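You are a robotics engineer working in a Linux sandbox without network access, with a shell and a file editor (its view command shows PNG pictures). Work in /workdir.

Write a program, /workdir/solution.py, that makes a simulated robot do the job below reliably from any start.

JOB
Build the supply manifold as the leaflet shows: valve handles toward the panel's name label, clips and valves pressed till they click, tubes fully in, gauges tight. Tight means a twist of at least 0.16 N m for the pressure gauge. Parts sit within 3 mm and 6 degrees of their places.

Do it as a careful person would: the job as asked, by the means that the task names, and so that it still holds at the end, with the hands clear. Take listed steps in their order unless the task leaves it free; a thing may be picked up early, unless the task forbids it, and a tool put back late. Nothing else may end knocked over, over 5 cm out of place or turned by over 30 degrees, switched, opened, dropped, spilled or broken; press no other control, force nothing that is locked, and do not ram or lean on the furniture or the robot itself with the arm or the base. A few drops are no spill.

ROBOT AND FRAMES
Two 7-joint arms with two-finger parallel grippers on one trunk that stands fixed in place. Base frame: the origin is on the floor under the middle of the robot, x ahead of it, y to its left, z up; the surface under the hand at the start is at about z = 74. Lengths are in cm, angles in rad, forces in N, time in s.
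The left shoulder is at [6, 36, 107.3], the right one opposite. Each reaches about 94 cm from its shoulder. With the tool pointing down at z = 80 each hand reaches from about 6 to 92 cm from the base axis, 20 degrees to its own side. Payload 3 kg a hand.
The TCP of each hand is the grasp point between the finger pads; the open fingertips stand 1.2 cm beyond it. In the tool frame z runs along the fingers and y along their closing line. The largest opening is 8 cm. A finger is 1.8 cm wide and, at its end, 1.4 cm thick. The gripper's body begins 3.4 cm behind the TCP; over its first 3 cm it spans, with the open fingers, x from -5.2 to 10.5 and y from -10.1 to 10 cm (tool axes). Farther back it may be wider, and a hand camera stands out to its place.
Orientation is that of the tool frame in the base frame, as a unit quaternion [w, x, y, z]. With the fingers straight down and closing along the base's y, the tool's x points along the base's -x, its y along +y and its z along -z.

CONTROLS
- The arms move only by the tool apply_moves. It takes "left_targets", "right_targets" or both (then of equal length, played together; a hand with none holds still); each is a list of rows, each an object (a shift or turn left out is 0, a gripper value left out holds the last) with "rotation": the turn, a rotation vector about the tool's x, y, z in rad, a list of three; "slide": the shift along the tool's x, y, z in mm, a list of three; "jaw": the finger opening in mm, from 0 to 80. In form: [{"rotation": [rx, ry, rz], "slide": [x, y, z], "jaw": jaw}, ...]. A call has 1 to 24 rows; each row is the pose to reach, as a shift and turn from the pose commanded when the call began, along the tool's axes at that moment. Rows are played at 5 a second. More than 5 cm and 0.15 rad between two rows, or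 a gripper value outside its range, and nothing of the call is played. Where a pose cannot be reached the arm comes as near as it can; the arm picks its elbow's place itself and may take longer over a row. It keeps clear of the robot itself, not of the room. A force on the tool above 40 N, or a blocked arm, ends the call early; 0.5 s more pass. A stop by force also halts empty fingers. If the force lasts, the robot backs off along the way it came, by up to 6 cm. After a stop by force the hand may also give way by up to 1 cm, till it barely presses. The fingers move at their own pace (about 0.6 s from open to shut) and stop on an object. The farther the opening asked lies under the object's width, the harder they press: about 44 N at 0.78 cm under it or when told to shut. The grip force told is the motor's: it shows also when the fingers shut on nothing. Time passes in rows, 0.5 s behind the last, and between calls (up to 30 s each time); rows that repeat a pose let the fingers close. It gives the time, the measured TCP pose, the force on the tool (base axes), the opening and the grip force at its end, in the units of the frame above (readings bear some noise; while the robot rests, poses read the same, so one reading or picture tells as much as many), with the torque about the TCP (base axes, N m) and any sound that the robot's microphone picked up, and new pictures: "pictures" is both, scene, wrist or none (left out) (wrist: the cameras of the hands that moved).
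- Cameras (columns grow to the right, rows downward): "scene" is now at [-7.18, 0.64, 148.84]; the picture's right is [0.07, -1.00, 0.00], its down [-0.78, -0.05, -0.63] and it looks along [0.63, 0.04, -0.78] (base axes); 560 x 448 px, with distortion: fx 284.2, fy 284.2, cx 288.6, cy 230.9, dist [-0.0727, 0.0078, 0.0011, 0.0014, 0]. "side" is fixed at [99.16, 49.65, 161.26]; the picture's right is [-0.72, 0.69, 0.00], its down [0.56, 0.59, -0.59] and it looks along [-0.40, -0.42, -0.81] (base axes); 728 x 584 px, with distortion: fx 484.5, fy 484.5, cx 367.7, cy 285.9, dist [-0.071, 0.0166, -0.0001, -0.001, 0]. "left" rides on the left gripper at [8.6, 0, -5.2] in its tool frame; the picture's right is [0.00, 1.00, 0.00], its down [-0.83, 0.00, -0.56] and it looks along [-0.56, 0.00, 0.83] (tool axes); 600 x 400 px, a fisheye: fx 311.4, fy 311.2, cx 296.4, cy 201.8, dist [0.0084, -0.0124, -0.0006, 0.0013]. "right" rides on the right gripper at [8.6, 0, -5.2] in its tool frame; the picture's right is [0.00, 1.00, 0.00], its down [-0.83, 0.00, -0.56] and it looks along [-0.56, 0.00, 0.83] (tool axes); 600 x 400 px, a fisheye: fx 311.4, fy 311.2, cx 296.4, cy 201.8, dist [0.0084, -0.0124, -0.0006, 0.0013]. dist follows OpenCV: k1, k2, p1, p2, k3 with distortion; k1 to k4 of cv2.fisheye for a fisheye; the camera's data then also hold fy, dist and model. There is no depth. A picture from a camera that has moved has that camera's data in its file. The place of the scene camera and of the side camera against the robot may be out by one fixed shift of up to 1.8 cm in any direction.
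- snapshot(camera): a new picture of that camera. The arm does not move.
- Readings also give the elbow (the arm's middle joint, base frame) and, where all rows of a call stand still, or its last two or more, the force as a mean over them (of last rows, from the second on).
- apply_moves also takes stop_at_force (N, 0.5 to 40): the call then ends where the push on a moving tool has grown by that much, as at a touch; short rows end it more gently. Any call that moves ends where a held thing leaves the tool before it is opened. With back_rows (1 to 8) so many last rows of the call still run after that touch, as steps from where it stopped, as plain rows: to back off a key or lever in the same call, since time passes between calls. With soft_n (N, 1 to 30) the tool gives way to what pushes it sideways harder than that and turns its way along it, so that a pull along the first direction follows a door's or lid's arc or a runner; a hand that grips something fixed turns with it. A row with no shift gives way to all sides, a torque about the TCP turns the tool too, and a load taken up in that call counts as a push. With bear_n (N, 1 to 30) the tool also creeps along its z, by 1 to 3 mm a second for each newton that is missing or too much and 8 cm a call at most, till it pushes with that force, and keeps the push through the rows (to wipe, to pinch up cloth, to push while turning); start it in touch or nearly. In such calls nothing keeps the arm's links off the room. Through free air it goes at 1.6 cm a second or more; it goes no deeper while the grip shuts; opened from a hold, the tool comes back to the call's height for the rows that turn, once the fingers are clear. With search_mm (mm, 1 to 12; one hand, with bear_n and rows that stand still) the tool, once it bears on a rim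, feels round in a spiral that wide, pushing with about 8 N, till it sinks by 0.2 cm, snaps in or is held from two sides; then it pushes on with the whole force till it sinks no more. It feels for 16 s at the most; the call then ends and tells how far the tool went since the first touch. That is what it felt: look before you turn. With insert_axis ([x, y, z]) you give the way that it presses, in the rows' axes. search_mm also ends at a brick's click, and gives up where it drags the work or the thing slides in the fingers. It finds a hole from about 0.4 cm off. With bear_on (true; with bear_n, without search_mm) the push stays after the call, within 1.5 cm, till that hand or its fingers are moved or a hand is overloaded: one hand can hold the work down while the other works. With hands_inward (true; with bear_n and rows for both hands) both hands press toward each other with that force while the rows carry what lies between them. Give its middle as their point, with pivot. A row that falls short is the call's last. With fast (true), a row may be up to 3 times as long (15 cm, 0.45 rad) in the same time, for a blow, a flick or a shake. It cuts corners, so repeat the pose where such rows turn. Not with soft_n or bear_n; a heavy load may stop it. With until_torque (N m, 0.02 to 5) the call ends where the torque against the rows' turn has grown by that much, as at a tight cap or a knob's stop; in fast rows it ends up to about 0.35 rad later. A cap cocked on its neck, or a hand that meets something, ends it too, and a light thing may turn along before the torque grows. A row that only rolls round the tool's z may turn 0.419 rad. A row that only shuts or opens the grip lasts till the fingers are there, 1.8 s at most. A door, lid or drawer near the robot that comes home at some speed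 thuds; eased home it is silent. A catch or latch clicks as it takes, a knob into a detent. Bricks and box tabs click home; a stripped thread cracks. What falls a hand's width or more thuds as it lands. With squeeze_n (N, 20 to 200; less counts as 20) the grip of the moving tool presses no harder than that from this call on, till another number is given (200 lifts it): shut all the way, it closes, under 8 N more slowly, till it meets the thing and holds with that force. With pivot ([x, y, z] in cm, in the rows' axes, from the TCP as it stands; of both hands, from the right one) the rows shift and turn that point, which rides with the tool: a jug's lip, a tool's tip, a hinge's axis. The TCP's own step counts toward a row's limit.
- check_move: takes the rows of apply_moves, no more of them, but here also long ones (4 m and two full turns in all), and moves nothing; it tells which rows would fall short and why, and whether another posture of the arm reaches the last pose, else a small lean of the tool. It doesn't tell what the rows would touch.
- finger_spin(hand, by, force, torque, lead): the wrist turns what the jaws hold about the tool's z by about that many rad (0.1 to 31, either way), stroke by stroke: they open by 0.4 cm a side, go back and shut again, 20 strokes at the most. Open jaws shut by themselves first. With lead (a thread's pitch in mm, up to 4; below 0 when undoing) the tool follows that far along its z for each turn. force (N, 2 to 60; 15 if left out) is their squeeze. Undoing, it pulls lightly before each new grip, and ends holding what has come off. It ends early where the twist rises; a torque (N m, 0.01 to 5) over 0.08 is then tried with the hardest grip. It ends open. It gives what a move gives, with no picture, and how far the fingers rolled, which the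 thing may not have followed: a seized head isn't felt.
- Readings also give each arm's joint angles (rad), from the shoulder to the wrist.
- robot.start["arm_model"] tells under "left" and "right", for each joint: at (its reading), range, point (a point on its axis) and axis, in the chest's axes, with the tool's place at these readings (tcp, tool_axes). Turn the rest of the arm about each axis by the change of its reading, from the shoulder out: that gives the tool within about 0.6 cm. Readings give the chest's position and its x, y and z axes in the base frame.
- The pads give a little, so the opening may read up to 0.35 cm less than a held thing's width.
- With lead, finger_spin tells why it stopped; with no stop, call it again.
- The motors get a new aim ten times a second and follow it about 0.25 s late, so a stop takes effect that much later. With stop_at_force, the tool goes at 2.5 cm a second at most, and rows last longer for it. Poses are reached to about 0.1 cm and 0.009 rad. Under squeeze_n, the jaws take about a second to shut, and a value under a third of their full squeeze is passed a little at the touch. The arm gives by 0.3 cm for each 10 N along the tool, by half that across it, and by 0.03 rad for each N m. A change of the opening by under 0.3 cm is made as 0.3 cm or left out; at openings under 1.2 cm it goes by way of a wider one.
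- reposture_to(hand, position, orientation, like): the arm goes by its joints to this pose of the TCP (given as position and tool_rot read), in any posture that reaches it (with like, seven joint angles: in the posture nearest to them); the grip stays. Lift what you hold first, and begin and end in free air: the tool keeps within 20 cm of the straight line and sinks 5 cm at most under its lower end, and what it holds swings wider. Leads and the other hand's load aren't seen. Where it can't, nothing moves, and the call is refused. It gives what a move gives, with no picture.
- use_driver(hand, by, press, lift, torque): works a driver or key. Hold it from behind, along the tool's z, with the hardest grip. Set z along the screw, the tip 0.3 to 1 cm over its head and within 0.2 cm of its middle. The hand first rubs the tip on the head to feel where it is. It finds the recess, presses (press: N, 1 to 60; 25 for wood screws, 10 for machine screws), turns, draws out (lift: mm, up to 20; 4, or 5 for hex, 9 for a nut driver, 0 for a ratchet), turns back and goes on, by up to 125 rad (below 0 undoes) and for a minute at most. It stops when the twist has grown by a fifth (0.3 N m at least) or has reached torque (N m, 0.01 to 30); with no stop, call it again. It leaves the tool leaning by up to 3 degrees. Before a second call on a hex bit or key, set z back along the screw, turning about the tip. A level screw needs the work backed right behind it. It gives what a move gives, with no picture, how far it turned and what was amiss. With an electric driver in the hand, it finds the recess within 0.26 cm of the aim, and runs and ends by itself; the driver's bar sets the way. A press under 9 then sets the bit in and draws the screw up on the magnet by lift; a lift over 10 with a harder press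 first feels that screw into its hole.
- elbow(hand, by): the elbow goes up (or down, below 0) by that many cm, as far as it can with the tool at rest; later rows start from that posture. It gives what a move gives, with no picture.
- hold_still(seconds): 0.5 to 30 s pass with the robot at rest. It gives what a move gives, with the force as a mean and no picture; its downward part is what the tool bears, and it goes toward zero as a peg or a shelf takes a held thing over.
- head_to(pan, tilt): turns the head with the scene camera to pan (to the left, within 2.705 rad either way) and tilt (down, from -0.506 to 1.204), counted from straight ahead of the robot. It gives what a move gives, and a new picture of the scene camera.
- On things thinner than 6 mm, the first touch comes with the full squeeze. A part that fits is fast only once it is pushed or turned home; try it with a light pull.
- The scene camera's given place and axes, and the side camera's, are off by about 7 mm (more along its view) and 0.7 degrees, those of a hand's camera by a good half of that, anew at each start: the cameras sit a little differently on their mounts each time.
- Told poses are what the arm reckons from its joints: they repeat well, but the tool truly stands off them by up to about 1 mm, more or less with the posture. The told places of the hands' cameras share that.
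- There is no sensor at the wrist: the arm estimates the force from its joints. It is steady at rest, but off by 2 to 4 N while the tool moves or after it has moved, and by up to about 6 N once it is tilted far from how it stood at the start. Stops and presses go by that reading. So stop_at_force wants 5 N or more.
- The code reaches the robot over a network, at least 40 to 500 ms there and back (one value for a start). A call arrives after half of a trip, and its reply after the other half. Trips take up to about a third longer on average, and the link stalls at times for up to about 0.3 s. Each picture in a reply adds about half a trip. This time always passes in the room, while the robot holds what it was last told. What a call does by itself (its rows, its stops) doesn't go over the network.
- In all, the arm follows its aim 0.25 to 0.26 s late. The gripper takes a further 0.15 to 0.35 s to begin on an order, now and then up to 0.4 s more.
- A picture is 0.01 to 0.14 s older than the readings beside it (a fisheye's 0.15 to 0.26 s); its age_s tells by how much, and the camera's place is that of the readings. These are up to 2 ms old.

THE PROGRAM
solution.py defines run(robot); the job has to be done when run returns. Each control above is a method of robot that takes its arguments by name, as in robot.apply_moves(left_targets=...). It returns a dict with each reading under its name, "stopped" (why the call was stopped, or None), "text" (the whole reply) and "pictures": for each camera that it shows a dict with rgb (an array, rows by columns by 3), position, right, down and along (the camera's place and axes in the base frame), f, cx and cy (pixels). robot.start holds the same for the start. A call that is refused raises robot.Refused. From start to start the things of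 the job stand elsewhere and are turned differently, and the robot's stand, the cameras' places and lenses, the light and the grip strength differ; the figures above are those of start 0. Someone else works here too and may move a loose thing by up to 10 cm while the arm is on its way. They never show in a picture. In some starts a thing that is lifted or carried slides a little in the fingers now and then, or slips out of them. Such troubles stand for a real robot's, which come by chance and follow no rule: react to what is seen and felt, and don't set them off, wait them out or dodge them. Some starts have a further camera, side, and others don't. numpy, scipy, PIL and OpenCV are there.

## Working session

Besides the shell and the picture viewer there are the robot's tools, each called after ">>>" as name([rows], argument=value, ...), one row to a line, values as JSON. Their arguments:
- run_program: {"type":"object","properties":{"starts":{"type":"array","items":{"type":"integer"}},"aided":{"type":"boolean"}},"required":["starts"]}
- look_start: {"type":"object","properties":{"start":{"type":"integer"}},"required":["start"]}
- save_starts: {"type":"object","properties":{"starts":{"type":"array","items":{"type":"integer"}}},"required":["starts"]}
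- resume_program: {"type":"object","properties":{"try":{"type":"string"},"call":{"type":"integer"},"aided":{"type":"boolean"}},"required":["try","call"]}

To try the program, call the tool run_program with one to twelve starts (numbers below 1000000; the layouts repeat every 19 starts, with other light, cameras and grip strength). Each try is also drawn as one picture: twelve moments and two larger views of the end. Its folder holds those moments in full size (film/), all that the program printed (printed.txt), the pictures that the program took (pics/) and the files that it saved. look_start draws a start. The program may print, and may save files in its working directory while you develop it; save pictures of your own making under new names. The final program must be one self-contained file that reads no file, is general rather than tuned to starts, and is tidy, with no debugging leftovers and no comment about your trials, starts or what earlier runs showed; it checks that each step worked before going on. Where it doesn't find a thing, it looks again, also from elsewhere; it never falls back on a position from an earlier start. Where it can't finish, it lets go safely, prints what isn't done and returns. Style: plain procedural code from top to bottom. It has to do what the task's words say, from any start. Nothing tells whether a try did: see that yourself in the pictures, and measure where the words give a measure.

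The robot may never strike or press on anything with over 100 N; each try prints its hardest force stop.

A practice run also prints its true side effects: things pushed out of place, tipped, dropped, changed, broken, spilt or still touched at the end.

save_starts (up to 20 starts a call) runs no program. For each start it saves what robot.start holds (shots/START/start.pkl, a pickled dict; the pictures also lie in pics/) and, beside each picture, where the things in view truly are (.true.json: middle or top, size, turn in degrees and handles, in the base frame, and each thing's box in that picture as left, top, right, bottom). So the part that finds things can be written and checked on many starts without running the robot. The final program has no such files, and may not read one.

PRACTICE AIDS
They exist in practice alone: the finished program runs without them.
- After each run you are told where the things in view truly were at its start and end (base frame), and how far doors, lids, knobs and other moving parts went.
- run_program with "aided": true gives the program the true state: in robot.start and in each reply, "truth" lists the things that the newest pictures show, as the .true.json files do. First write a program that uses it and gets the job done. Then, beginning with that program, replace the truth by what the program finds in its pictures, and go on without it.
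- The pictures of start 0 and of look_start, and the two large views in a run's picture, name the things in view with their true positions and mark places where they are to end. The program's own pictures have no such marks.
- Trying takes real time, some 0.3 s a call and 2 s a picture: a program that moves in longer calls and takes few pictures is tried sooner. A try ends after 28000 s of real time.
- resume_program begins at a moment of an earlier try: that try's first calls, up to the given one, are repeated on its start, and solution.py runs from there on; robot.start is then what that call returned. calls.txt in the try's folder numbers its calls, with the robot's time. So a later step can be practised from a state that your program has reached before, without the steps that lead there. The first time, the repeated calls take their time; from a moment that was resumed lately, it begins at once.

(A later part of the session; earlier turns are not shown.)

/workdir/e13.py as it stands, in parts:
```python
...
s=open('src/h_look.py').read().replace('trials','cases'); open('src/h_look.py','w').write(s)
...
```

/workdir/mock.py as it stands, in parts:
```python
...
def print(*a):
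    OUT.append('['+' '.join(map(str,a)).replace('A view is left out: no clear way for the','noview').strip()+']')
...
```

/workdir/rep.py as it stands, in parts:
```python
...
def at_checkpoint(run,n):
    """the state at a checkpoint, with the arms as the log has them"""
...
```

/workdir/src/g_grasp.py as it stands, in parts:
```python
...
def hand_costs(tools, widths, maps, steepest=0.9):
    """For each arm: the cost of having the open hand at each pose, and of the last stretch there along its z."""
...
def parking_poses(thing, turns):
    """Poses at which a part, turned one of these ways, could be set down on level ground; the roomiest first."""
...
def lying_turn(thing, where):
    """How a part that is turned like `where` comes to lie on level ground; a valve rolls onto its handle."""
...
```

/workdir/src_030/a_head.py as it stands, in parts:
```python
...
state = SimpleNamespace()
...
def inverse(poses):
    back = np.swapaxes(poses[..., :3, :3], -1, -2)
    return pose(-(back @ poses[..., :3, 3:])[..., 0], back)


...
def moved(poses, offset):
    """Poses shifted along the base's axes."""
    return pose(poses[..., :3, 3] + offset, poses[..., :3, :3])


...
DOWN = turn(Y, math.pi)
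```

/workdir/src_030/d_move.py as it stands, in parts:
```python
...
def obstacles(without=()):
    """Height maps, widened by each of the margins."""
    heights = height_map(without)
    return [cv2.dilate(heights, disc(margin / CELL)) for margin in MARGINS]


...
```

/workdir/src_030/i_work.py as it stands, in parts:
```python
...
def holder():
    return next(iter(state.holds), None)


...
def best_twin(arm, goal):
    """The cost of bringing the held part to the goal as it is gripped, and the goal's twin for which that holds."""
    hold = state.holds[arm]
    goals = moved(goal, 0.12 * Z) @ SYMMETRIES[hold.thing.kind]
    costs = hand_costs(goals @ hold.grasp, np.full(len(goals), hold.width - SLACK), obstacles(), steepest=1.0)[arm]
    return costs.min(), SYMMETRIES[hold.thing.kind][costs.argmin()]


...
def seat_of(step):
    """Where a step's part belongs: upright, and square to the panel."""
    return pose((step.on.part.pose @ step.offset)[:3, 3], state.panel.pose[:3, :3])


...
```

View /workdir/runs/030_start616/film.png

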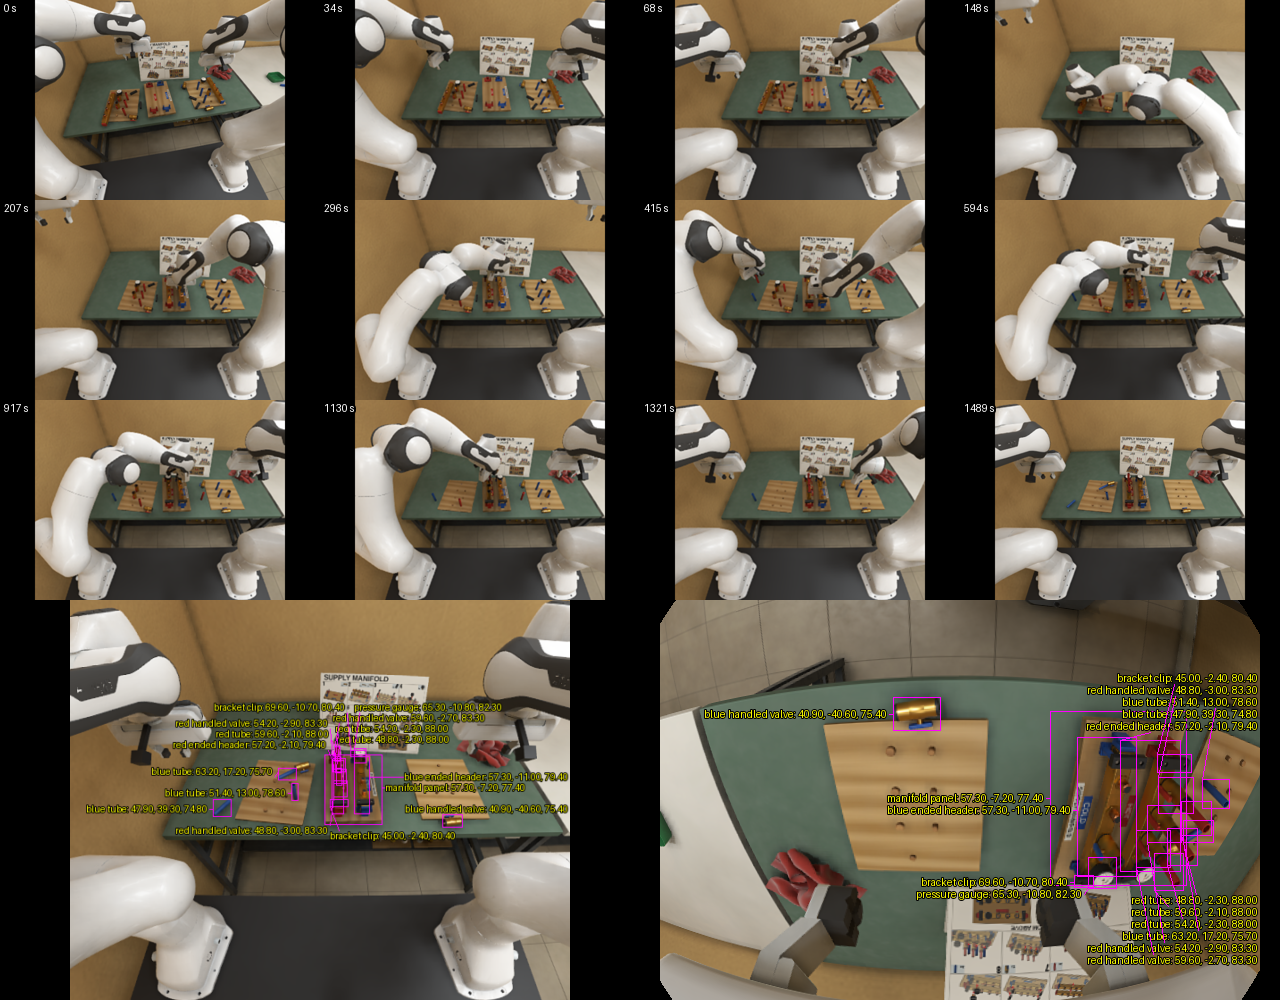

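```bash
cd /workdir; grep -n -B32 -A3 'checkpoint 687' runs/030_start616/log.txt | cut -c1-260; tail -22 runs/030_start616/log.txt | cut -c1-260; cat crop.py | head -30; cat held.py
```

```text
1072-astray: v0.85/111 | [-0.04  0.02 -0.04] r[0.3 1.2 0.9]
1073-  #666 1394.7 apply r 9r [ 0.9  0.1 39.8] 0.02 j-1 {'stop_at_force': 9} -> p=[65.21, -29.69, 76.36] F=[-0.8, -1.1, 0.0] M=[0.08, 0.02, -0.01] o=6.83 g=0.1 q=[0.08, 0.64, 0.03, 2.14, 0.09, 0.16, -1.17] ap=44 | 
1074-  #667 1396.7 apply r 5r [0. 0. 0.] 0.0 j0.0  -> p=[65.21, -29.69, 76.36] F=[-1.1, -1.11, -0.03] M=[0.07, -0.04, 0.0] o=5.92 g=34.8 q=[0.09, 0.64, 0.03, 2.14, 0.09, 0.16, -1.17] ap=44 | 
1075-  #668 1398.3 apply r 5r [0. 0. 0.] 0.0 j0.0  -> p=[65.21, -29.69, 76.36] F=[-1.21, -1.08, -0.01] M=[0.06, 0.01, -0.01] o=5.92 g=34.4 q=[0.09, 0.64, 0.03, 2.14, 0.09, 0.16, -1.17] ap=44 | 
1076-  #669 1400.7 apply r 8r [ -4.8  -6.6 -39.1] 0.0 j-1 {'stop_at_force': 16.4} -> p=[65.28, -29.65, 80.41] F=[-0.6, 0.5, -1.4] M=[-0.15, 0.15, -0.11] o=5.92 g=35.4 q=[0.12, 0.53, -0.0, 2.17, 0.13, 0.23, -1.19] ap=44 | 
1077-  #670 look right pic 671
1078-fit_held: valve sup 0.85 moved in tool [-0.14  0.06  0.03] r[-0.3 -0.4  0.7] now [ 65.42 -29.46  79.7 ] r[ 98.9  -0.5 106.9] T?
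1079-leave_edge: 27 from edge, went [0. 0. 0.]
1080-pick: DONE
1081-handover right [67.67  9.75 96.12] r[ -33.1  -53.6 -103.1] take [-0.25 -0.43  2.39] r[-128.7  -74.3  -53.3] 2.598755026585673 1.4262308
1082-  #671 1406.1 apply r 18r [-389.9   96.5 -135.4] 2.03 j-1  -> p=[67.94, 9.33, 96.63] F=[-0.3, -0.8, -1.2] M=[0.09, 0.01, -0.04] o=5.92 g=35.4 q=[-0.02, 0.85, 0.75, 1.44, 0.09, 0.8, -2.79] ap=27 | 
1083-  #672 1407.5 repos r  {'position': [67.01, 9.11, 93.24], 'orientation': [-0.29, 0.95, 0.03, -0.07], 'like': [0.26, 0.78, 0.38, 1.42, 0.42, 0.87, -2.95]} -> p=[67.01, 9.14, 93.23] F=[-1.3, 0.0, -2.4] M=[0.0, 0.11, -0.11] o=5.92 g=35.2 q=[0.24, 0.78, 0.4, 
1084-  #673 1408.8 repos r  {'position': [67.94, 9.33, 96.63], 'orientation': [-0.31, 0.95, 0.03, -0.04], 'like': [0.53, 0.7, 0.0, 1.4, 0.76, 0.94, -3.11]} -> p=[67.92, 9.37, 96.67] F=[-1.4, 0.4, -1.2] M=[0.08, 0.01, -0.09] o=5.92 g=34.6 q=[0.49, 0.7, 0.05, 1.
1085-  #674 1411.9 apply l 12r [-229.6  -93.2   67. ] 1.36 j35.0  -> p=[59.84, 26.76, 103.25] F=[-1.0, 1.6, -1.3] M=[-0.29, -0.06, 0.45] o=3.47 g=0.0 q=[0.0, 0.21, -0.12, 2.01, 0.94, 1.44, 0.47] ap=17 | 
1086-  #675 1414.8 apply l 12r [-39.8 -28.8  80.1] 1.36 j35.0  -> p=[63.0, 20.78, 96.61] F=[-1.0, 0.1, -2.0] M=[-0.27, -0.35, 0.36] o=3.47 g=0.0 q=[-0.07, 0.38, 0.02, 2.28, 1.96, 1.43, 0.93] ap=18 | 
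1087-  #676 1416.6 apply l 6r [-0.5 -0.2 49.9] 0.01 j-1  -> p=[65.13, 16.25, 96.83] F=[-0.7, 0.9, -2.8] M=[-0.34, -0.26, 0.35] o=3.47 g=0.0 q=[-0.01, 0.42, 0.07, 2.2, 2.02, 1.36, 0.94] ap=13 | 
1088-  #677 look right pic 678
1089-  #678 look left pic 679
1090-fit_held: valve sup 0.83 moved in tool [ 0.05 -0.02  0.03] r[ 0.6 -0.3  0.4] now [67.75  9.7  96.01] r[ -33.7  -52.7 -103.3] T?
1091-  #679 1419.7 apply l 11r [ 0.9 -1.2 49.6] 0.01 j-1 {'stop_at_force': 9} -> p=[67.4, 11.87, 97.14] F=[-1.6, 2.7, -1.8] M=[-0.14, 0.03, 0.35] o=3.47 g=0.0 q=[0.04, 0.46, 0.11, 2.11, 2.08, 1.26, 0.96] ap=9 | 
1092-  #680 1421.5 apply l 5r [0. 0. 0.] 0.0 j0.0  -> p=[67.4, 11.88, 97.14] F=[-1.6, 2.66, -1.59] M=[-0.21, 0.01, 0.31] o=2.55 g=34.6 q=[0.04, 0.46, 0.11, 2.11, 2.08, 1.26, 0.96] ap=9 | 
1093-  #681 1423.0 apply l 5r [0. 0. 0.] 0.0 j0.0  -> p=[67.4, 11.88, 97.14] F=[-1.62, 2.66, -1.49] M=[-0.14, 0.02, 0.39] o=2.55 g=35.0 q=[0.04, 0.46, 0.11, 2.11, 2.08, 1.26, 0.96] ap=9 | 
1094-  #682 1425.1 apply r 5r [0. 0. 0.] 0.0 j68.0  -> p=[67.93, 9.28, 96.62] F=[0.47, -0.24, -1.63] M=[0.08, 0.3, 0.06] o=6.8 g=0.0 q=[0.49, 0.7, 0.05, 1.4, 0.72, 0.93, -3.1] ap=9 | 
1095-  #683 1428.1 apply r 12r [  -0.    0. -100.] 0.0 j-1  -> p=[68.95, 3.45, 104.72] F=[-0.1, -0.5, -1.9] M=[0.16, 0.16, -0.01] o=6.8 g=0.0 q=[0.41, 0.56, 0.04, 1.44, 0.69, 1.08, -3.09] ap=18 | 
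1096-  #684 look left pic 685
1097-fit_held: valve sup 0.42 moved in tool [-0.11 -0.05 -0.19] r[ -1.1 -20.9  -1.4] now [67.06 10.26 95.33] r[ -36.6  -29.4 -113.7] DOUBT T?
1098-  #685 1433.5 apply r 15r [-188.4  144.9 -127.1] 1.68 j-1  -> p=[51.96, -17.37, 107.44] F=[0.2, -0.4, -1.3] M=[0.15, 0.27, 0.0] o=6.8 g=0.0 q=[0.42, -0.2, -0.11, 2.31, 0.32, 0.96, -1.41] ap=35 | 
1099-  #686 1436.9 apply r 14r [175.6 143.9 -78.8] 1.56 j-1  -> p=[37.14, -36.04, 110.09] F=[-0.3, -0.3, -0.3] M=[0.0, 0.2, -0.03] o=6.8 g=0.0 q=[-0.02, -0.79, 0.02, 2.69, 0.01, 1.24, -0.02] ap=45 | 
1100-hand_over: DONE
1101-!! bring_within_grasp: the valve is not gripped in a way that suits its place
1102-!! advance: the valve is not gripped in a way that suits its place
1103-  #687 1438.8 apply l 5r [0. 0. 0.] 0.0 j0.0  -> p=[67.43, 11.91, 97.1] F=[-0.78, 0.76, -2.16] M=[-0.19, -0.18, 0.25] o=2.55 g=35.4 q=[0.04, 0.46, 0.11, 2.11, 2.08, 1.26, 0.96] ap=45 | 
1104:== checkpoint 687
1105-!! bring_within_grasp: the valve is not gripped in a way that suits its place
1106-!! advance: the valve is not gripped in a way that suits its place
1107-  #688 1440.7 apply l 5r [0. 0. 0.] 0.0 j0.0  -> p=[67.43, 11.91, 97.1] F=[-0.79, 0.73, -2.1] M=[-0.2, -0.18, 0.25] o=2.55 g=34.9 q=[0.04, 0.46, 0.11, 2.11, 2.08, 1.26, 0.96] ap=45 | 
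== checkpoint 699
!! get_rid_of_load: there is no place to set the valve down
!! advance: there is no place to set the valve down
  #700 1463.4 apply l 5r [0. 0. 0.] 0.0 j0.0  -> p=[67.43, 11.91, 97.1] F=[-0.77, 0.72, -2.11] M=[-0.21, -0.18, 0.25] o=2.55 g=35.0 q=[0.04, 0.46, 0.11, 2.11, 2.08, 1.26, 0.96] ap=45 | 
== checkpoint 700
!! get_rid_of_load: there is no place to set the valve down
!! advance: there is no place to set the valve down
  #701 1465.3 apply l 5r [0. 0. 0.] 0.0 j0.0  -> p=[67.43, 11.91, 97.1] F=[-0.81, 0.7, -2.08] M=[-0.2, -0.18, 0.24] o=2.55 g=35.1 q=[0.04, 0.46, 0.11, 2.11, 2.08, 1.26, 0.96] ap=45 | 
== checkpoint 701
!! get_rid_of_load: there is no place to set the valve down
!! advance: there is no place to set the valve down
!! get_rid_of_load: there is no place to set the valve down
!! get_rid_of_load: there is no place to set the valve down
!! get_rid_of_load: there is no place to set the valve down
  #702 1471.3 apply l 21r [-52.1 -28.   -2. ] 0.0 j-1 {'stop_at_force': 7} -> p=[67.41, 11.9, 91.18] F=[-1.6, -0.9, 0.1] M=[-0.04, 0.02, 0.58] o=2.55 g=35.0 q=[0.04, 0.6, 0.11, 2.06, 2.08, 1.3, 0.88] ap=45 | 
  #703 1476.1 apply l 21r [-52.1 -28.3  -2. ] 0.0 j-1 {'stop_at_force': 7} -> p=[67.44, 11.9, 85.27] F=[0.2, -0.5, -0.8] M=[-0.16, -0.23, 0.21] o=2.55 g=35.5 q=[0.05, 0.75, 0.08, 1.99, 2.09, 1.35, 0.82] ap=45 | 
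  #704 1477.9 apply l 20r [-49.7 -26.7  -2.1] 0.0 j-1 {'stop_at_force': 7} -> p=[67.53, 11.91, 84.2] F=[0.6, 0.7, 0.0] M=[-0.11, -0.06, 0.21] o=2.55 g=35.5 q=[0.05, 0.78, 0.08, 1.97, 2.09, 1.35, 0.81] ap=45 | stopped in row 6 (left hand): the force on the tool
  #705 1479.9 apply l 5r [0. 0. 0.] 0.0 j35.0  -> p=[67.43, 11.95, 84.29] F=[0.7, 0.58, 0.97] M=[-0.2, -0.08, 0.2] o=3.54 g=0.0 q=[0.05, 0.77, 0.08, 1.98, 2.09, 1.35, 0.81] ap=45 | 
  #706 1481.9 apply l 7r [  0.   0. -50.] 0.0 j-1  -> p=[65.24, 16.41, 84.06] F=[-0.6, -1.8, -2.2] M=[-0.41, -0.16, 0.55] o=3.54 g=0.0 q=[-0.01, 0.74, 0.05, 2.07, 2.02, 1.42, 0.78] ap=47 | 
  #707 1485.2 apply l 13r [  94.4  146.1 -142.5] 1.36 j-1  -> p=[51.3, 26.07, 98.77] F=[0.3, 0.6, -1.1] M=[-0.21, 0.08, 0.1] o=3.54 g=0.2 q=[0.01, 0.1, -0.13, 2.29, 0.96, 1.4, 0.3] ap=47 | 
  #708 1488.2 apply l 12r [ 120.7  126.1 -111.6] 1.36 j-1  -> p=[37.0, 35.96, 110.0] F=[1.3, -0.3, -1.4] M=[-0.05, 0.0, 0.29] o=3.54 g=0.0 q=[-0.0, -0.8, 0.0, 2.7, 0.0, 1.24, 0.0] ap=46 | 
  #709 1489.2 apply r 2r [1.4 0.5 0.9] 0.01 j-1  -> p=[37.0, -35.97, 110.0] F=[0.9, -0.4, 0.6] M=[-0.03, 0.25, 0.01] o=6.8 g=0.1 q=[-0.02, -0.8, 0.02, 2.7, 0.01, 1.24, -0.01] ap=46 | 
"""python3 crop.py RUN cols scale x0 y0 x1 y1 nums... -> v/a.png (gamma brightened); nums may be RUN:num, oNNNN_kind for overlays"""
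import sys,glob,cv2,re,os,numpy as np
def picfiles(r):
    ns=[int(m) for m in re.findall(r'look \w+ pic (\d+)',open(f'/workdir/runs/{r}/log.txt').read())]
    fs=sorted([f for f in glob.glob(f'/workdir/runs/{r}/pics/*.png') if '/000_' not in f and ('_left' in f or '_right' in f)],key=lambda f:int(os.path.basename(f).split('_')[0]))
    return dict(zip(ns[::-1],fs[::-1]))
if __name__=='__main__':
  run,cols,sc=sys.argv[1],int(sys.argv[2]),float(sys.argv[3]); x0,y0,x1,y1=map(int,sys.argv[4:8]); ims=[]
  if os.path.exists('/workdir/v/a.png'): os.remove('/workdir/v/a.png')
  for n in sys.argv[8:]:
    r=run
    if ':' in n: r,n=n.split(':')
    if n.startswith('o'): f=glob.glob(f'/workdir/runs/{r}/{n}*.jpg')[0]; im=cv2.imread(f)[2*y0:2*y1,2*x0:2*x1]; s=sc/2
    else: im=cv2.imread(picfiles(r)[int(n)])[y0:y1,x0:x1]; s=sc
    im=cv2.resize(im,(int((x1-x0)*sc),int((y1-y0)*sc)),interpolation=cv2.INTER_CUBIC if s>1 else cv2.INTER_AREA); im=(255*(im/255)**0.75).astype(np.uint8)
    cv2.putText(im,n,(4,18),0,0.6,(0,255,255),2); ims.append(im)
  while len(ims)%cols: ims.append(0*ims[0])
  cv2.imwrite('/workdir/v/a.png',np.vstack([np.hstack(ims[i:i+cols]) for i in range(0,len(ims),cols)]))
"""python3 held.py RUN:pic ... -> v/a.png : crops round the held part, with the outline expected before the fit"""
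from rep import *
import sys
ims=[]
for a in sys.argv[1:]:
    run,n=a.split(':'); run=run[:3]+'_start'+run[4:]; v=view_at(run,int(n)); im=(v.rgb*state.gain[v.camera]).clip(0,255).astype(np.uint8)
    th=next(iter(state.holds.values())).thing if state.holds else min(loose_parts(),key=lambda t:norm(t.pose[:3,3]-tool_pose(v.camera)[:3,3]))
    c,r=project(v,th.pose[None,:3,3]); x,y=int(np.clip(c[0],0,599)),int(np.clip(r[0],0,399))
    im=cv2.resize(np.pad(im,((120,120),(120,120),(0,0)))[y:y+240,x:x+240],None,fx=2,fy=2,interpolation=cv2.INTER_CUBIC)
    for cc,rr in zip(*project(v,outline(th,camera_pose(v)[:3,3])[0])): cv2.circle(im,(int((cc-x+120)*2),int((rr-y+120)*2)),1,(0,255,0),-1)
    cv2.putText(im,a,(5,15),0,0.5,(255,255,0)); ims.append(im)
save(ims,min(len(ims),3),gamma=0.7)
```

```bash
cd /workdir; export OMP_NUM_THREADS=1 OPENBLAS_NUM_THREADS=1; python3 held.py 030_616:678 030_616:679 030_616:685; cat > t50.py <<'EOF'
from rep import *
run='030_start616'
at_checkpoint(run,689)
arm=holder(); hold=state.holds[arm]
print(arm,hold.width,np.round(hold.grasp,2))
rests = [lying_turn(hold.thing, hold.thing.pose), lying_turn(hold.thing, DOWN @ inverse(hold.grasp)), np.eye(4)]
for r in rests: print('lean',np.degrees(np.arccos(-(r@hold.grasp)[2,2])).round(), 'y tilt',(r@hold.grasp)[2,1].round(2), 'axis z',r[2,2].round(2))
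poses,crowding=parking_poses(hold.thing,rests); print(len(poses))
for k,r in enumerate(rests):
    P,C=parking_poses(hold.thing,[r]); P=P[:2000:3]
    for lift in (0,0.3,1,2.5):
        c=hand_costs(moved(P,lift*Z)@hold.grasp,np.full(len(P),hold.width),obstacles(),steepest=1.1)[arm]
        print(k,lift,len(P),np.isfinite(c).sum())
print(best_twin(arm,seat_of([s for s in state.steps if not s.part][0])))
EOF
python3 t50.py
```

```text
left 2.598755026585673 [[ 0.23  0.87  0.44 -0.09]
 [ 0.34 -0.5   0.8  -0.26]
 [ 0.91 -0.03 -0.41  2.41]
 [ 0.    0.    0.    1.  ]]
lean 66.0 y tilt -0.03 axis z 1.0
lean 81.0 y tilt -0.98 axis z -0.0
lean 66.0 y tilt -0.03 axis z 1.0
22479
0 0 667 0
0 0.3 667 0
0 1 667 0
0 2.5 667 0
1 0 667 0
1 0.3 667 0
1 1 667 0
1 2.5 667 0
2 0 667 0
2 0.3 667 0
2 1 667 0
2 2.5 667 0
(inf, array([[1., 0., 0., 0.],
       [0., 1., 0., 0.],
       [0., 0., 1., 0.],
       [0., 0., 0., 1.]]))
```

View /workdir/v/a.png

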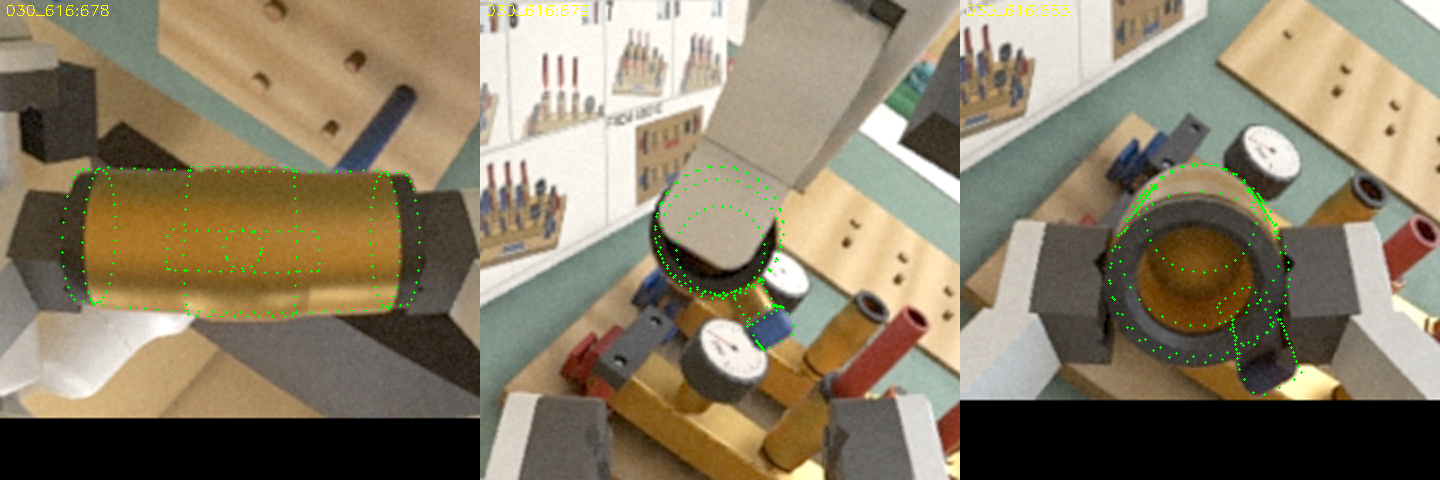

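```bash
cd /workdir; cat hyp.py; cat refit.py; cat src/e_see.py
```

```text
from refit import *
import lib, rep
def run_h(run,groups):
    _p=lib.pinched; _s=lib.support; last={}
    def support2(found,index=0):
        r=_s(found,index); last['s']=r[0]; last['g']=gainsaid(found); return r
    def pinched2(hold,tool):
        r=_p(hold,tool); d=inverse(tool)@hold.thing.pose@hold.grasp
        solids=placed(hold.thing.pose,hold.thing.solids)
        print('   sup %.2f gain %.2f'%(last['s'],last['g']),r,np.round([distance_to(solids, place(tool, PADS + side * hold.width / 2 * Y)).min() for side in (-1,1)],2),d[:3,3],np.degrees(turn_vector(d)))
        return r
    lib.support=support2; lib.pinched=pinched2
    replay(run,groups)
run_h(sys.argv[1],sys.argv[2:])
"""python3 refit.py 027_514 321 323 323,325 : replays fit_held over groups of pictures, carrying the hold"""
from rep import *
np.set_printoptions(suppress=True,precision=2)
def replay(run,groups):
    run=run[:3]+'_start'+run[4:]; keep=None
    for g in groups:
        ns=[int(n) for n in g.split(',')]
        view_at(run,ns[-1]); arm=next(iter(state.holds)); hold=state.holds[arm]
        views=[]
        for n in ns:
            v=view_at(run,n,False); v.loads=[(hold.thing,s) for _,s in v.loads]; views.append(v)
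        if keep is None: keep=dict(grasp=hold.grasp,correction=np.eye(4),doubtful=False); first=hold.grasp
        vars(hold).update(keep); hold.thing.pose=tool_pose(arm)@inverse(hold.grasp)
        fit_panel(views,0.3); fit_held(arm,views)
        d=inverse(hold.grasp)@first
        print(run,g,hold.thing.kind,'sup %.2f'%hold.thing.support,'from first',d[:3,3],np.degrees(turn_vector(d)),'DOUBT'*bool(hold.doubtful))
        keep=dict(grasp=hold.grasp,correction=hold.correction,doubtful=hold.doubtful)
if __name__=='__main__': replay(sys.argv[1],sys.argv[2:])
# ---------------------------------------------------------------- pictures

def camera_pose(view):
    return view.told @ state.mount[view.camera] @ view.nudge


def project(view, points, camera=None):
    """Pixel columns and rows of points in the base frame."""
    camera = camera_pose(view) if camera is None else camera
    x, y, z = np.moveaxis(((points - camera[:3, 3]) @ camera[:3, :3]).astype(np.float32), -1, 0)
    k = view.lens["dist"]
    if view.lens["model"] == "fisheye":
        radius = np.sqrt(x * x + y * y) + 1e-9
        angle = np.arctan2(radius, z)
        square = angle * angle
        scale = angle * (1 + square * (k[0] + square * (k[1] + square * (k[2] + square * k[3])))) / radius
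    else:
        z = np.maximum(z, 1e-3)
        square = np.minimum((x * x + y * y) / (z * z), 2.0)
        scale = (1 + square * (k[0] + square * (k[1] + square * k[4]))) / z
    return view.lens["cx"] + view.lens["f"] * scale * x, view.lens["cy"] + view.lens["fy"] * scale * y


def sample(image, columns, rows):
    """The image's values at a two-dimensional array of places; 0 outside."""
    return cv2.remap(image, columns.astype(np.float32), rows.astype(np.float32), cv2.INTER_LINEAR)


def pixel_rays(view, columns, rows):
    """Rays of a hand camera through pixels, in the camera's axes."""
    pixels = np.stack([columns, rows], -1)
    flat = (pixels - [view.lens["cx"], view.lens["cy"]]) / [view.lens["f"], view.lens["fy"]]
    angles = np.linspace(0, 1.4, 50)
    bent = angles * (1 + sum(k * angles ** (2 * power + 2) for power, k in enumerate(view.lens["dist"])))
    angle = np.interp(norm(flat), bent, angles)[..., None]
    return np.concatenate([unit(flat) * np.sin(angle), np.cos(angle)], -1)


TABLE_GREEN = np.array([92.0, 107.0, 91.0])
SHADES = {"green": [(62, 72, 60), (80, 92, 78), (95, 110, 94), (103, 119, 102)],
          "wood": [(98, 74, 47), (128, 98, 64), (156, 122, 84), (163, 129, 89), (173, 139, 98), (190, 152, 108)],
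          "brass": [(67, 58, 21), (85, 50, 10), (115, 67, 15), (122, 76, 22), (129, 83, 28), (137, 94, 36),
                    (170, 126, 55), (213, 168, 81), (236, 204, 109), (258, 255, 185)],
          "copper": [(110, 46, 6), (133, 63, 18), (139, 73, 30), (184, 109, 57)],
          "red": [(70, 11, 7), (97, 35, 21), (126, 35, 24), (106, 53, 35), (141, 47, 37), (156, 69, 62),
                  (211, 140, 134)],
          "blue": [(8, 20, 47), (44, 43, 55), (38, 47, 73), (73, 59, 62), (43, 67, 120), (59, 78, 125),
                   (142, 154, 188)],
          "black": [(16, 16, 14), (31, 22, 15), (45, 22, 4), (39, 36, 32), (68, 66, 65)],
          "white": [(180, 173, 163), (213, 204, 193), (250, 238, 222)]}


def hue_space(colours):
    """Colours as brightness and two tints, scaled so that 1 is a slight difference."""
    total = colours.sum(-1) + 45
    red, green, blue = np.moveaxis(colours, -1, 0)
    return np.stack([5 * np.log(total), 55 * (red - green) / total, 40 * (green - blue) / total], -1)


@functools.lru_cache(None)
def colour_table():
    """For each colour, in steps of 4, how much it looks like each material."""
    colours = hue_space(4 * np.indices((80, 80, 80), np.float32).reshape(3, -1).T + 2)
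    likeness = [sum((1 + ((colours - shade) ** 2).sum(1) / 5) ** -4 for shade in hue_space(np.float32(SHADES[name])))
                for name in COLOURS[:-1]]
    likeness = np.stack(likeness + [np.full(len(colours), 0.004, np.float32)], 1)
    return np.round(255 * likeness / likeness.sum(1, keepdims=True)).astype(np.uint8)


def white_balance(pictures):
    """The gains that give the table its usual green."""
    pixels = np.concatenate([cv2.blur(rgb, (5, 5))[::4, ::4].reshape(-1, 3) for rgb in pictures]).astype(float)
    red, green, blue = pixels.T
    return TABLE_GREEN / np.median(pixels[(green > 1.04 * red) & (green > blue) & (green < 1.5 * red)], 0)


def read_colours(view):
    """Gives a view its balanced light and its materials' shares."""
    balanced = (view.rgb * state.gain[view.camera]).astype(np.float32)
    levels = np.minimum(cv2.GaussianBlur(balanced, (0, 0), 0.7) / 4, 79).astype(int)
    view.light = np.minimum(cv2.GaussianBlur(balanced ** 2, (0, 0), 0.7) / 2, 65535).astype(np.uint16)
    view.shares = colour_table()[levels @ [6400, 80, 1]]
    return view


FIELD = math.cos(1.04)


def open_pixels(view):
    """Where a hand camera's picture shows the room and not the hands."""
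    height, width = view.rgb.shape[:2]
    rays = pixel_rays(view, *np.meshgrid(np.arange(1.5, width, 4), np.arange(1.5, height, 4))).reshape(-1, 3)
    camera = camera_pose(view)
    free = (cast(screens(view), camera[:3, 3], rays @ camera[:3, :3].T)[1] < 0) & (rays[:, 2] > FIELD)
    return cv2.resize(free.reshape(-1, width // 4).astype(np.uint8), (width, height), interpolation=cv2.INTER_NEAREST)


def new_view(camera, picture, hands=None, loads=()):
    told = frame(picture["position"], picture["along"], picture["right"])
    return SimpleNamespace(camera=camera, told=told, nudge=np.eye(4), lens=picture, rgb=picture["rgb"], hands=hands,
                           loads=loads)


def screens(view, things=()):
    """The solids of the hands in a view, and of what they carried, unless that is one of the things."""
    return np.concatenate([view.hands] + [solids for load, solids in view.loads if not among(load, things)])


def hand_solids(tool, width, own):
    solids = np.concatenate([finger_shape(width), PALM[:1] if own else PALM])
    return placed(tool, solids, 0.1 if own else 0.25)


# ---------------------------------------------------------------- fitting shapes to edges in the pictures

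VIEW_SPREAD = [0.03] * 3 + [0.001] * 3
MOUNT_SPREAD = [0.4] * 3 + [0.008] * 3


def outline(thing, eye):
    """Points on the outlines of a thing's solids as seen from the eye, their outward normals and their solids."""
    eye = place(inverse(thing.pose), [eye])[0]
    samples, owners = thing.rims
    sight = samples[:, 0] - eye
    turning = (samples[:, 2] * sight).sum(1) * (samples[:, 3] * sight).sum(1) < 0
    samples, normals = samples[turning], unit(np.cross(sight, samples[:, 1]))[turning]
    normals *= np.sign((normals * (samples[:, 2] + samples[:, 3])).sum(1))[:, None]
    points, normals, owners = [samples[:, 0]], [normals], [owners[turning]]
    for index in np.nonzero(thing.solids["round"] & (thing.solids["half"][:, 2] > 0.1))[0]:
        where, (radius, _, half) = thing.solids["pose"][index], thing.solids["half"][index]
        x, y, _ = (eye - where[:3, 3]) @ where[:3, :3]
        angles = math.atan2(y, x) + np.array([-1, 1]) * math.acos(radius / max(math.hypot(x, y), radius))
        count = math.ceil(2 * half / thing.spacing)
        out = np.repeat(np.cos(angles)[:, None] * X + np.sin(angles)[:, None] * Y, count, 0)
        along = np.tile((2 * np.arange(count) + 1) / count - 1, 2)[:, None] * half * Z
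        points.append(place(where, radius * out + along))
        normals.append(out @ where[:3, :3].T)
        owners.append(np.full(2 * count, index))
    points, normals, owners = map(np.concatenate, (points, normals, owners))
    return place(thing.pose, points), normals @ thing.pose[:3, :3].T, owners


def in_sight(view, points, things=()):
    camera, (columns, rows), (height, width) = camera_pose(view), project(view, points), view.rgb.shape[:2]
    sight = points - camera[:3, 3]
    framed = (columns > 1) & (columns < width - 2) & (rows > 1) & (rows < height - 2)
    framed &= unit(sight) @ camera[:3, 2] > FIELD
    return framed & (cast(screens(view, things), camera[:3, 3], unit(sight))[0] > norm(sight))


def scenery(things):
    """The solids of the things and of the table, and the index of each thing's first solid."""
    solids = [placed(thing.pose, thing.solids) for thing in things] + [state.table]
    return np.concatenate(solids), np.cumsum([0] + [len(own) for own in solids])


def expected_edges(view, things, solids, firsts):
    """The borders between materials that the things should show in a view."""
    eye = camera_pose(view)[:3, 3]
    outlines = [outline(thing, eye) for thing in things]
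    points, normals, owners = (np.concatenate(part) for part in zip(*outlines))
    which = np.repeat(np.arange(len(things)), [len(part[0]) for part in outlines])
    owners = owners + firsts[which]
    pixel = norm(points - eye) / view.lens["f"]
    keep = np.all([in_sight(view, points + way * pixel[:, None] * normals, things) for way in (-4, 4)], 0)
    points, normals, owners, which, pixel = (part[keep] for part in (points, normals, owners, which, pixel))
    aside, solids = 1.3 * pixel[:, None] * normals, np.concatenate([solids, screens(view, things)])
    depth, first = cast(solids, eye, unit(np.concatenate([points - aside, points + aside]) - eye))
    (_, depth), (inner, outer) = depth.reshape(2, -1), first.reshape(2, -1)
    inside, outside = solids["colour"][owners], np.where(outer < 0, len(COLOURS) - 1, solids["colour"][outer])
    keep = (inner == owners) & (inside != outside) & (inside < len(COLOURS) - 1) & (depth > norm(points - eye) - 0.5)
    # White looks like wood in the shade, so its border with black is looked for from the black side.
    swap = (inside == COLOURS.index("white")) & (outside == COLOURS.index("black"))
    inside[swap], outside[swap], normals[swap] = outside[swap], inside[swap], -normals[swap]
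    spacing = np.array([thing.spacing for thing in things])[which]
    edges = dict(points=points, normals=normals, which=which, owners=owners, pixel=pixel, inside=inside,
                 outside=outside, worth=np.minimum(spacing / pixel / 6, 1.0))
    return SimpleNamespace(view=view, **{name: part[keep] for name, part in edges.items()})


def find_edges(edges, reach):
    """Looks across each expected border for the real one: its offset in pixels, and how clear it is."""
    view, steps, every = edges.view, np.arange(-reach - 3, reach + 4), np.arange(len(edges.points))
    across = edges.pixel[:, None] * edges.normals
    columns, rows = project(view, edges.points[:, None] + steps[:, None] * across[:, None])
    light = np.float32(2) * sample(view.light, columns, rows)
    height, width = view.rgb.shape[:2]
    spots = np.clip(np.rint(rows).astype(int), 0, height - 1), np.clip(np.rint(columns).astype(int), 0, width - 1)
    inside, outside = (view.shares[(*spots, colour[:, None])] / 255 for colour in (edges.inside, edges.outside))
    outside[edges.outside == len(COLOURS) - 1] = 0.7
    count = 2 * reach + 1
    before = np.maximum(inside[:, :count], inside[:, 1:count + 1])
    after = 1 - np.minimum(inside[:, 5:-1], inside[:, 6:])
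    fitting = before * after * (0.4 + 0.6 * np.maximum(outside[:, 5:-1], outside[:, 6:]))
    fitting *= (spots[0][:, 6:] % (height - 1) > 0) & (spots[1][:, 6:] % (width - 1) > 0)
    change = norm(light[:, 3:-1] - light[:, 1:-3])
    peak, contrast = change[:, 1:-1], change[:, 1:-1] / np.sqrt(4 * light[:, 3:-3].mean(2) + 100)
    clear = fitting * (peak >= change[:, :-2]) * (peak > change[:, 2:]) * contrast / (contrast + 10)
    best = (clear * np.sqrt(contrast) * np.exp(-(steps[3:-3] / reach) ** 2)).argmax(1)
    left, middle, right = (change[every, best + step] for step in range(3))
    edges.offsets = best - reach + np.clip(0.5 * (right - left) / np.maximum(2 * middle - left - right, 1e-6), -1, 1)
    edges.clear, edges.filled = clear[every, best], inside[:, max(reach - 2, 0):reach + 2].max(1)


def small_move(step):
    return moved(spin(step[3:]), step[:3])


def move_vector(step):
    return np.concatenate([step[:3, 3], turn_vector(step)])


def prior(thing, expected, about, spreads):
    """The belief that a thing is at a pose, give or take shifts and turns along the axes of the pose `about`."""
    seen = inverse(about) @ expected
    turned = seen[:3, :3]
    carry = np.block([[turned, np.cross(seen[:3, 3], turned.T).T], [np.zeros((3, 3)), turned]])
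    return thing, expected, carry.T @ np.diag(1 / np.square(spreads)) @ carry


def refine(views, things, others=(), reaches=(6, 4, 3, 2), priors=(), calibrate=False):
    """Moves the things till their outlines lie on the pictures' edges; gives the edges of the last round.

    Each view may give a little, as the arm's reckoning does; with `calibrate`, the cameras' places on their
    mounts are fitted as well.
    """
    first_view, first_mount = len(things), len(things) + len(views)
    size, found = 6 * (first_mount + len(ARMS)), []
    for reach in reaches:
        solids, firsts = scenery([*things, *others])
        found = [expected_edges(view, things, solids, firsts) for view in views]
        slopes, measured = [], [edges for edges in found if len(edges.points)]
        for edges in measured:
            find_edges(edges, reach)
            number, camera = [view is edges.view for view in views].index(True), camera_pose(edges.view)
            own, shake = np.zeros((len(edges.points), 6)), -leverage(camera, edges.points, edges.normals)
            for index, thing in enumerate(things):
                its = edges.which == index
                own[its] = leverage(thing.pose, edges.points[its], edges.normals[its])
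            values = np.concatenate([own, shake, shake * calibrate], 1) / edges.pixel[:, None]
            starts = np.broadcast_arrays(edges.which, first_view + number, first_mount + ARMS.index(edges.view.camera))
            columns = 6 * np.stack(starts, 1)[..., None] + np.arange(6)
            entries = values.ravel(), columns.ravel(), 18 * np.arange(len(own) + 1)
            slopes.append(sparse.csr_matrix(entries, (len(own), size)))
        if not slopes:
            break
        spreads = [[1.5] * 3 + [0.4] * 3] * len(things) + [VIEW_SPREAD] * len(views) + [MOUNT_SPREAD] * len(ARMS)
        strayed = [np.zeros(6)] * len(things) + [move_vector(view.nudge) for view in views]
        strayed += [move_vector(state.mount[arm]) * calibrate for arm in ARMS]
        blocks = [np.diag(1 / np.square(spread)) for spread in spreads]
        for thing, expected, block in priors:
            index = [thing is other for other in things].index(True)
            blocks[index], strayed[index] = block, move_vector(inverse(expected) @ thing.pose)
        stiffness, strayed = block_diag(*blocks), np.concatenate(strayed)
        slope, offsets = sparse.vstack(slopes, "csr"), np.concatenate([edges.offsets for edges in measured])
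        trust, step = np.concatenate([edges.clear * edges.worth for edges in measured]) / 0.5 ** 2, np.zeros(size)
        for scale in (reach, reach / 2, reach / 3):
            weighted = (sparse.diags(trust / (1 + ((offsets - slope @ step) / scale) ** 2) ** 2) @ slope).T
            step = np.linalg.solve((weighted @ slope).toarray() + stiffness, weighted @ offsets - stiffness @ strayed)
        for edges, slope in zip(measured, slopes):
            edges.offsets = edges.offsets - slope @ step
        moves = [small_move(part) for part in step.reshape(-1, 6)]
        for thing, move in zip(things, moves):
            thing.pose = thing.pose @ move
        for view, move in zip(views, moves[len(things):]):
            view.nudge = view.nudge @ move
        for arm, move in zip(ARMS, moves[-2:]):
            state.mount[arm] = state.mount[arm] @ move
    return [edges for edges in found if len(edges.points)]


def leverage(where, points, normals):
    """How far points go along their normals for small shifts and turns about a pose's own axes."""
    points, normals = (points - where[:3, 3]) @ where[:3, :3], normals @ where[:3, :3]
    return np.concatenate([normals, np.cross(points, normals)], 1)


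def support(found, index=0):
    """The share of a thing's expected borders that the pictures show, and how much border was expected."""
    seen = expected = 0.0
    for edges in found:
        own, astray = edges.which == index, edges.offsets / np.maximum(1.3, 0.07 / edges.pixel)
        seen += (edges.worth * np.minimum(edges.clear / 0.4, 1) / (1 + astray ** 4))[own].sum()
        expected += edges.worth[own].sum()
    return seen / (expected + 1), expected


def gainsaid(found):
    """The share of the expected borders that lack their own material on the inner side."""
    wrong = sum(edges.worth[edges.filled < 0.4].sum() for edges in found)
    return (wrong + 1) / (sum(edges.worth.sum() for edges in found) + 1)


def bareness(views, thing):
    """The share of a thing's place in the views that shows bare table or wood instead."""
    solids, firsts = scenery([thing, *neighbours(thing)])
    points, bare = place(thing.pose, thing.points), []
    for view in views:
        eye = camera_pose(view)[:3, 3]
        first = cast(solids, eye, unit(points - eye))[1]
        shown = in_sight(view, points, [thing]) & (first >= 0) & (first < firsts[1])
        bare += list(sample(view.shares, *project(view, points[None]))[0, shown, :2].sum(1) / 255)
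    return sum(bare) / (len(bare) + 5)
```

```bash
cd /workdir; export OMP_NUM_THREADS=1 OPENBLAS_NUM_THREADS=1; python3 hyp.py 030_616 685 2>&1 | head -50; echo; for s in 608 609 610 611 612 613 614 615 616 617 618 619; do echo "== $s"; grep -h 'DOUBT' runs/030_start$s/log.txt | cut -c1-230; done
```

```text
   sup 0.34 gain 0.49 True [-0.05  0.05] [-0.08 -0.05 -0.03] [ 0.45  2.07 -0.03]
   sup 0.38 gain 0.50 True [-0.05  0.06] [-0.05 -0.05 -0.05] [0.11 2.8  0.07]
   sup 0.39 gain 0.46 True [-0.06  0.07] [-0.09 -0.06 -0.03] [ 0.41  2.51 -0.1 ]
   sup 0.46 gain 0.26 True [-0.06  0.06] [-0.15 -0.06 -0.19] [  0.07 -22.81  -1.24]
   sup 0.23 gain 0.54 True [0.06 0.  ] [-0.19  0.01  1.05] [  0.02 -20.87   2.12]
   sup 0.37 gain 0.51 True [-0.05  0.06] [-0.07 -0.05 -0.04] [-0.19  2.57  0.38]
   sup 0.41 gain 0.47 True [-0.04  0.05] [-0.01 -0.05 -0.06] [-0.62  3.62 -0.  ]
   sup 0.37 gain 0.48 True [-0.06  0.06] [-0.1  -0.06 -0.03] [0.19 2.55 0.18]
   sup 0.10 gain 0.75 True [-0.03  0.03] [-0.39 -0.04  0.73] [-1.03 26.08 -1.33]
   sup 0.31 gain 0.56 True [ 0.07 -0.06] [-0.    0.05  0.82] [ -1.88 -29.28  -0.06]
   sup 0.16 gain 0.60 True [ 0.17 -0.3 ] [ 0.62  0.34 -0.69] [ 1.68 25.88  4.39]
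   sup 0.47 gain 0.34 True [-0.03  0.03] [-0.11 -0.05 -0.21] [ -0.75 -23.02  -0.97]
   sup 0.24 gain 0.59 True [ 0.03 -0.05] [ 0.65 -0.01 -0.3 ] [-2.17 22.56 -1.44]
   sup 0.36 gain 0.47 True [-0.06  0.07] [-0.04 -0.05 -0.05] [ 1.01  2.27 -0.29]
   sup 0.26 gain 0.44 True [0.12 0.11] [-0.41  0.02  1.43] [-1.06 -6.42 -1.26]
   sup 0.35 gain 0.48 True [-0.04  0.03] [ 0.05 -0.05 -0.09] [-0.11  3.18  0.25]
   sup 0.38 gain 0.51 True [-0.06  0.06] [-0.09 -0.05 -0.03] [0.46 2.41 0.24]
   sup 0.35 gain 0.37 True [-0.07  0.07] [-0.08 -0.05 -0.23] [  0.94 -25.77   0.8 ]
   sup 0.41 gain 0.47 True [-0.07  0.07] [-0.11 -0.06 -0.02] [ 0.71  2.15 -0.01]
   sup 0.24 gain 0.30 True [ 0.1  -0.09] [-0.3   0.23 -0.69] [ 6.18 -9.59  2.67]
   sup 0.12 gain 0.71 True [-0.    0.02] [ 0.67 -0.04  0.96] [ 0.67 14.89 -0.75]
   sup 0.27 gain 0.53 True [ 0.03 -0.02] [0.08 0.02 0.82] [ -1.06 -30.07  -0.8 ]
   sup 0.39 gain 0.49 True [-0.04  0.04] [-0.03 -0.06 -0.05] [-1.12  4.   -0.21]
   sup 0.38 gain 0.38 True [-0.04  0.04] [-0.01 -0.05 -0.26] [ -0.31 -24.56  -0.84]
   sup 0.40 gain 0.49 True [-0.07  0.07] [-0.12 -0.06 -0.02] [0.5  2.42 0.01]
   sup 0.39 gain 0.48 True [-0.07  0.07] [-0.11 -0.06 -0.01] [ 0.78  1.99 -0.05]
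   sup 0.10 gain 0.71 True [ 0.01 -0.  ] [-0.62  0.04 -0.95] [ 1.29 14.81  0.53]
   sup 0.20 gain 0.40 True [ 0.21 -0.18] [-0.44  0.26 -0.59] [ 3.88 -9.91  0.72]
   sup 0.25 gain 0.52 True [0.13 0.11] [-0.52  0.01  1.53] [-0.27 -4.47 -0.44]
   sup 0.12 gain 0.69 True [-0.04 -0.06] [ 0.82 -0.08  0.8 ] [ 1.23 15.01 -2.12]
   sup 0.24 gain 0.54 True [0.14 0.12] [-0.52  0.02  1.42] [ -0.87 -18.78  -1.21]
   sup 0.38 gain 0.40 True [0.13 0.11] [-0.45  0.02  1.5 ] [-1.05 -5.64 -1.04]
   sup 0.28 gain 0.57 True [0.18 0.18] [-0.61  0.    1.54] [ -0.17 -10.48   1.74]
   sup 0.11 gain 0.72 True [-0.01  0.06] [ 0.22 -0.04  1.18] [ 0.35 17.07 -1.51]
   sup 0.22 gain 0.50 True [0.15 0.09] [-0.41  0.04  1.38] [ -1.13 -14.99  -0.7 ]
   sup 0.12 gain 0.69 True [0.13 0.08] [-0.28  0.02  1.53] [-0.26 18.96  0.42]
   sup 0.17 gain 0.63 True [0.15 0.1 ] [-0.45  0.    1.34] [ -0.3  -22.37   1.84]
030_start616 685 valve sup 0.35 from first [-0.11 -0.05 -0.21] [ -0.75 -23.02  -0.97] DOUBT

== 608
== 609
== 610
fit_held: header sup 0.69 moved in tool [-0.04  0.01 -0.  ] r[ 0.1 -0.5  0.1] now [52.8  -6.77 78.49] r[  0.4   0.6 -87.2] DOUBT T[err [-0.01  0.   -0.14] dyaw -0 tilt 1/0 z 79.5]
== 611
== 612
== 613
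fit_held: header sup 0.47 moved in tool [-0.72  0.03  0.15] r[ 4.1 12.1 -3.2] now [72.73  6.72 82.6 ] r[  7.3  12.3 -95.5] DOUBT T[err [-0.62  0.08  0.17] dyaw 3 tilt 13/0 z 83.9]
fit_held: header sup 0.52 moved in tool [-0.59  0.02  0.  ] r[-0.6 16.2 -3.5] now [72.85  6.98 82.77] r[ 14.3  11.5 -94.7] DOUBT T[err [-0.43  0.07  0.03] dyaw 4 tilt 16/1 z 83.9]
fit_held: valve sup 0.53 moved in tool [-0.28  0.07  0.3 ] r[-0.1 -2.9  0.4] now [ 45.01 -31.27  79.82] r[102.1  34.9 136.2] DOUBT T[err [-0.2   0.06  0.13] dyaw 3 tilt 77/78 z 79.6]
== 614
== 615
== 616
fit_held: valve sup 0.42 moved in tool [-0.11 -0.05 -0.19] r[ -1.1 -20.9  -1.4] now [67.06 10.26 95.33] r[ -36.6  -29.4 -113.7] DOUBT T?
== 617
== 618
== 619
```

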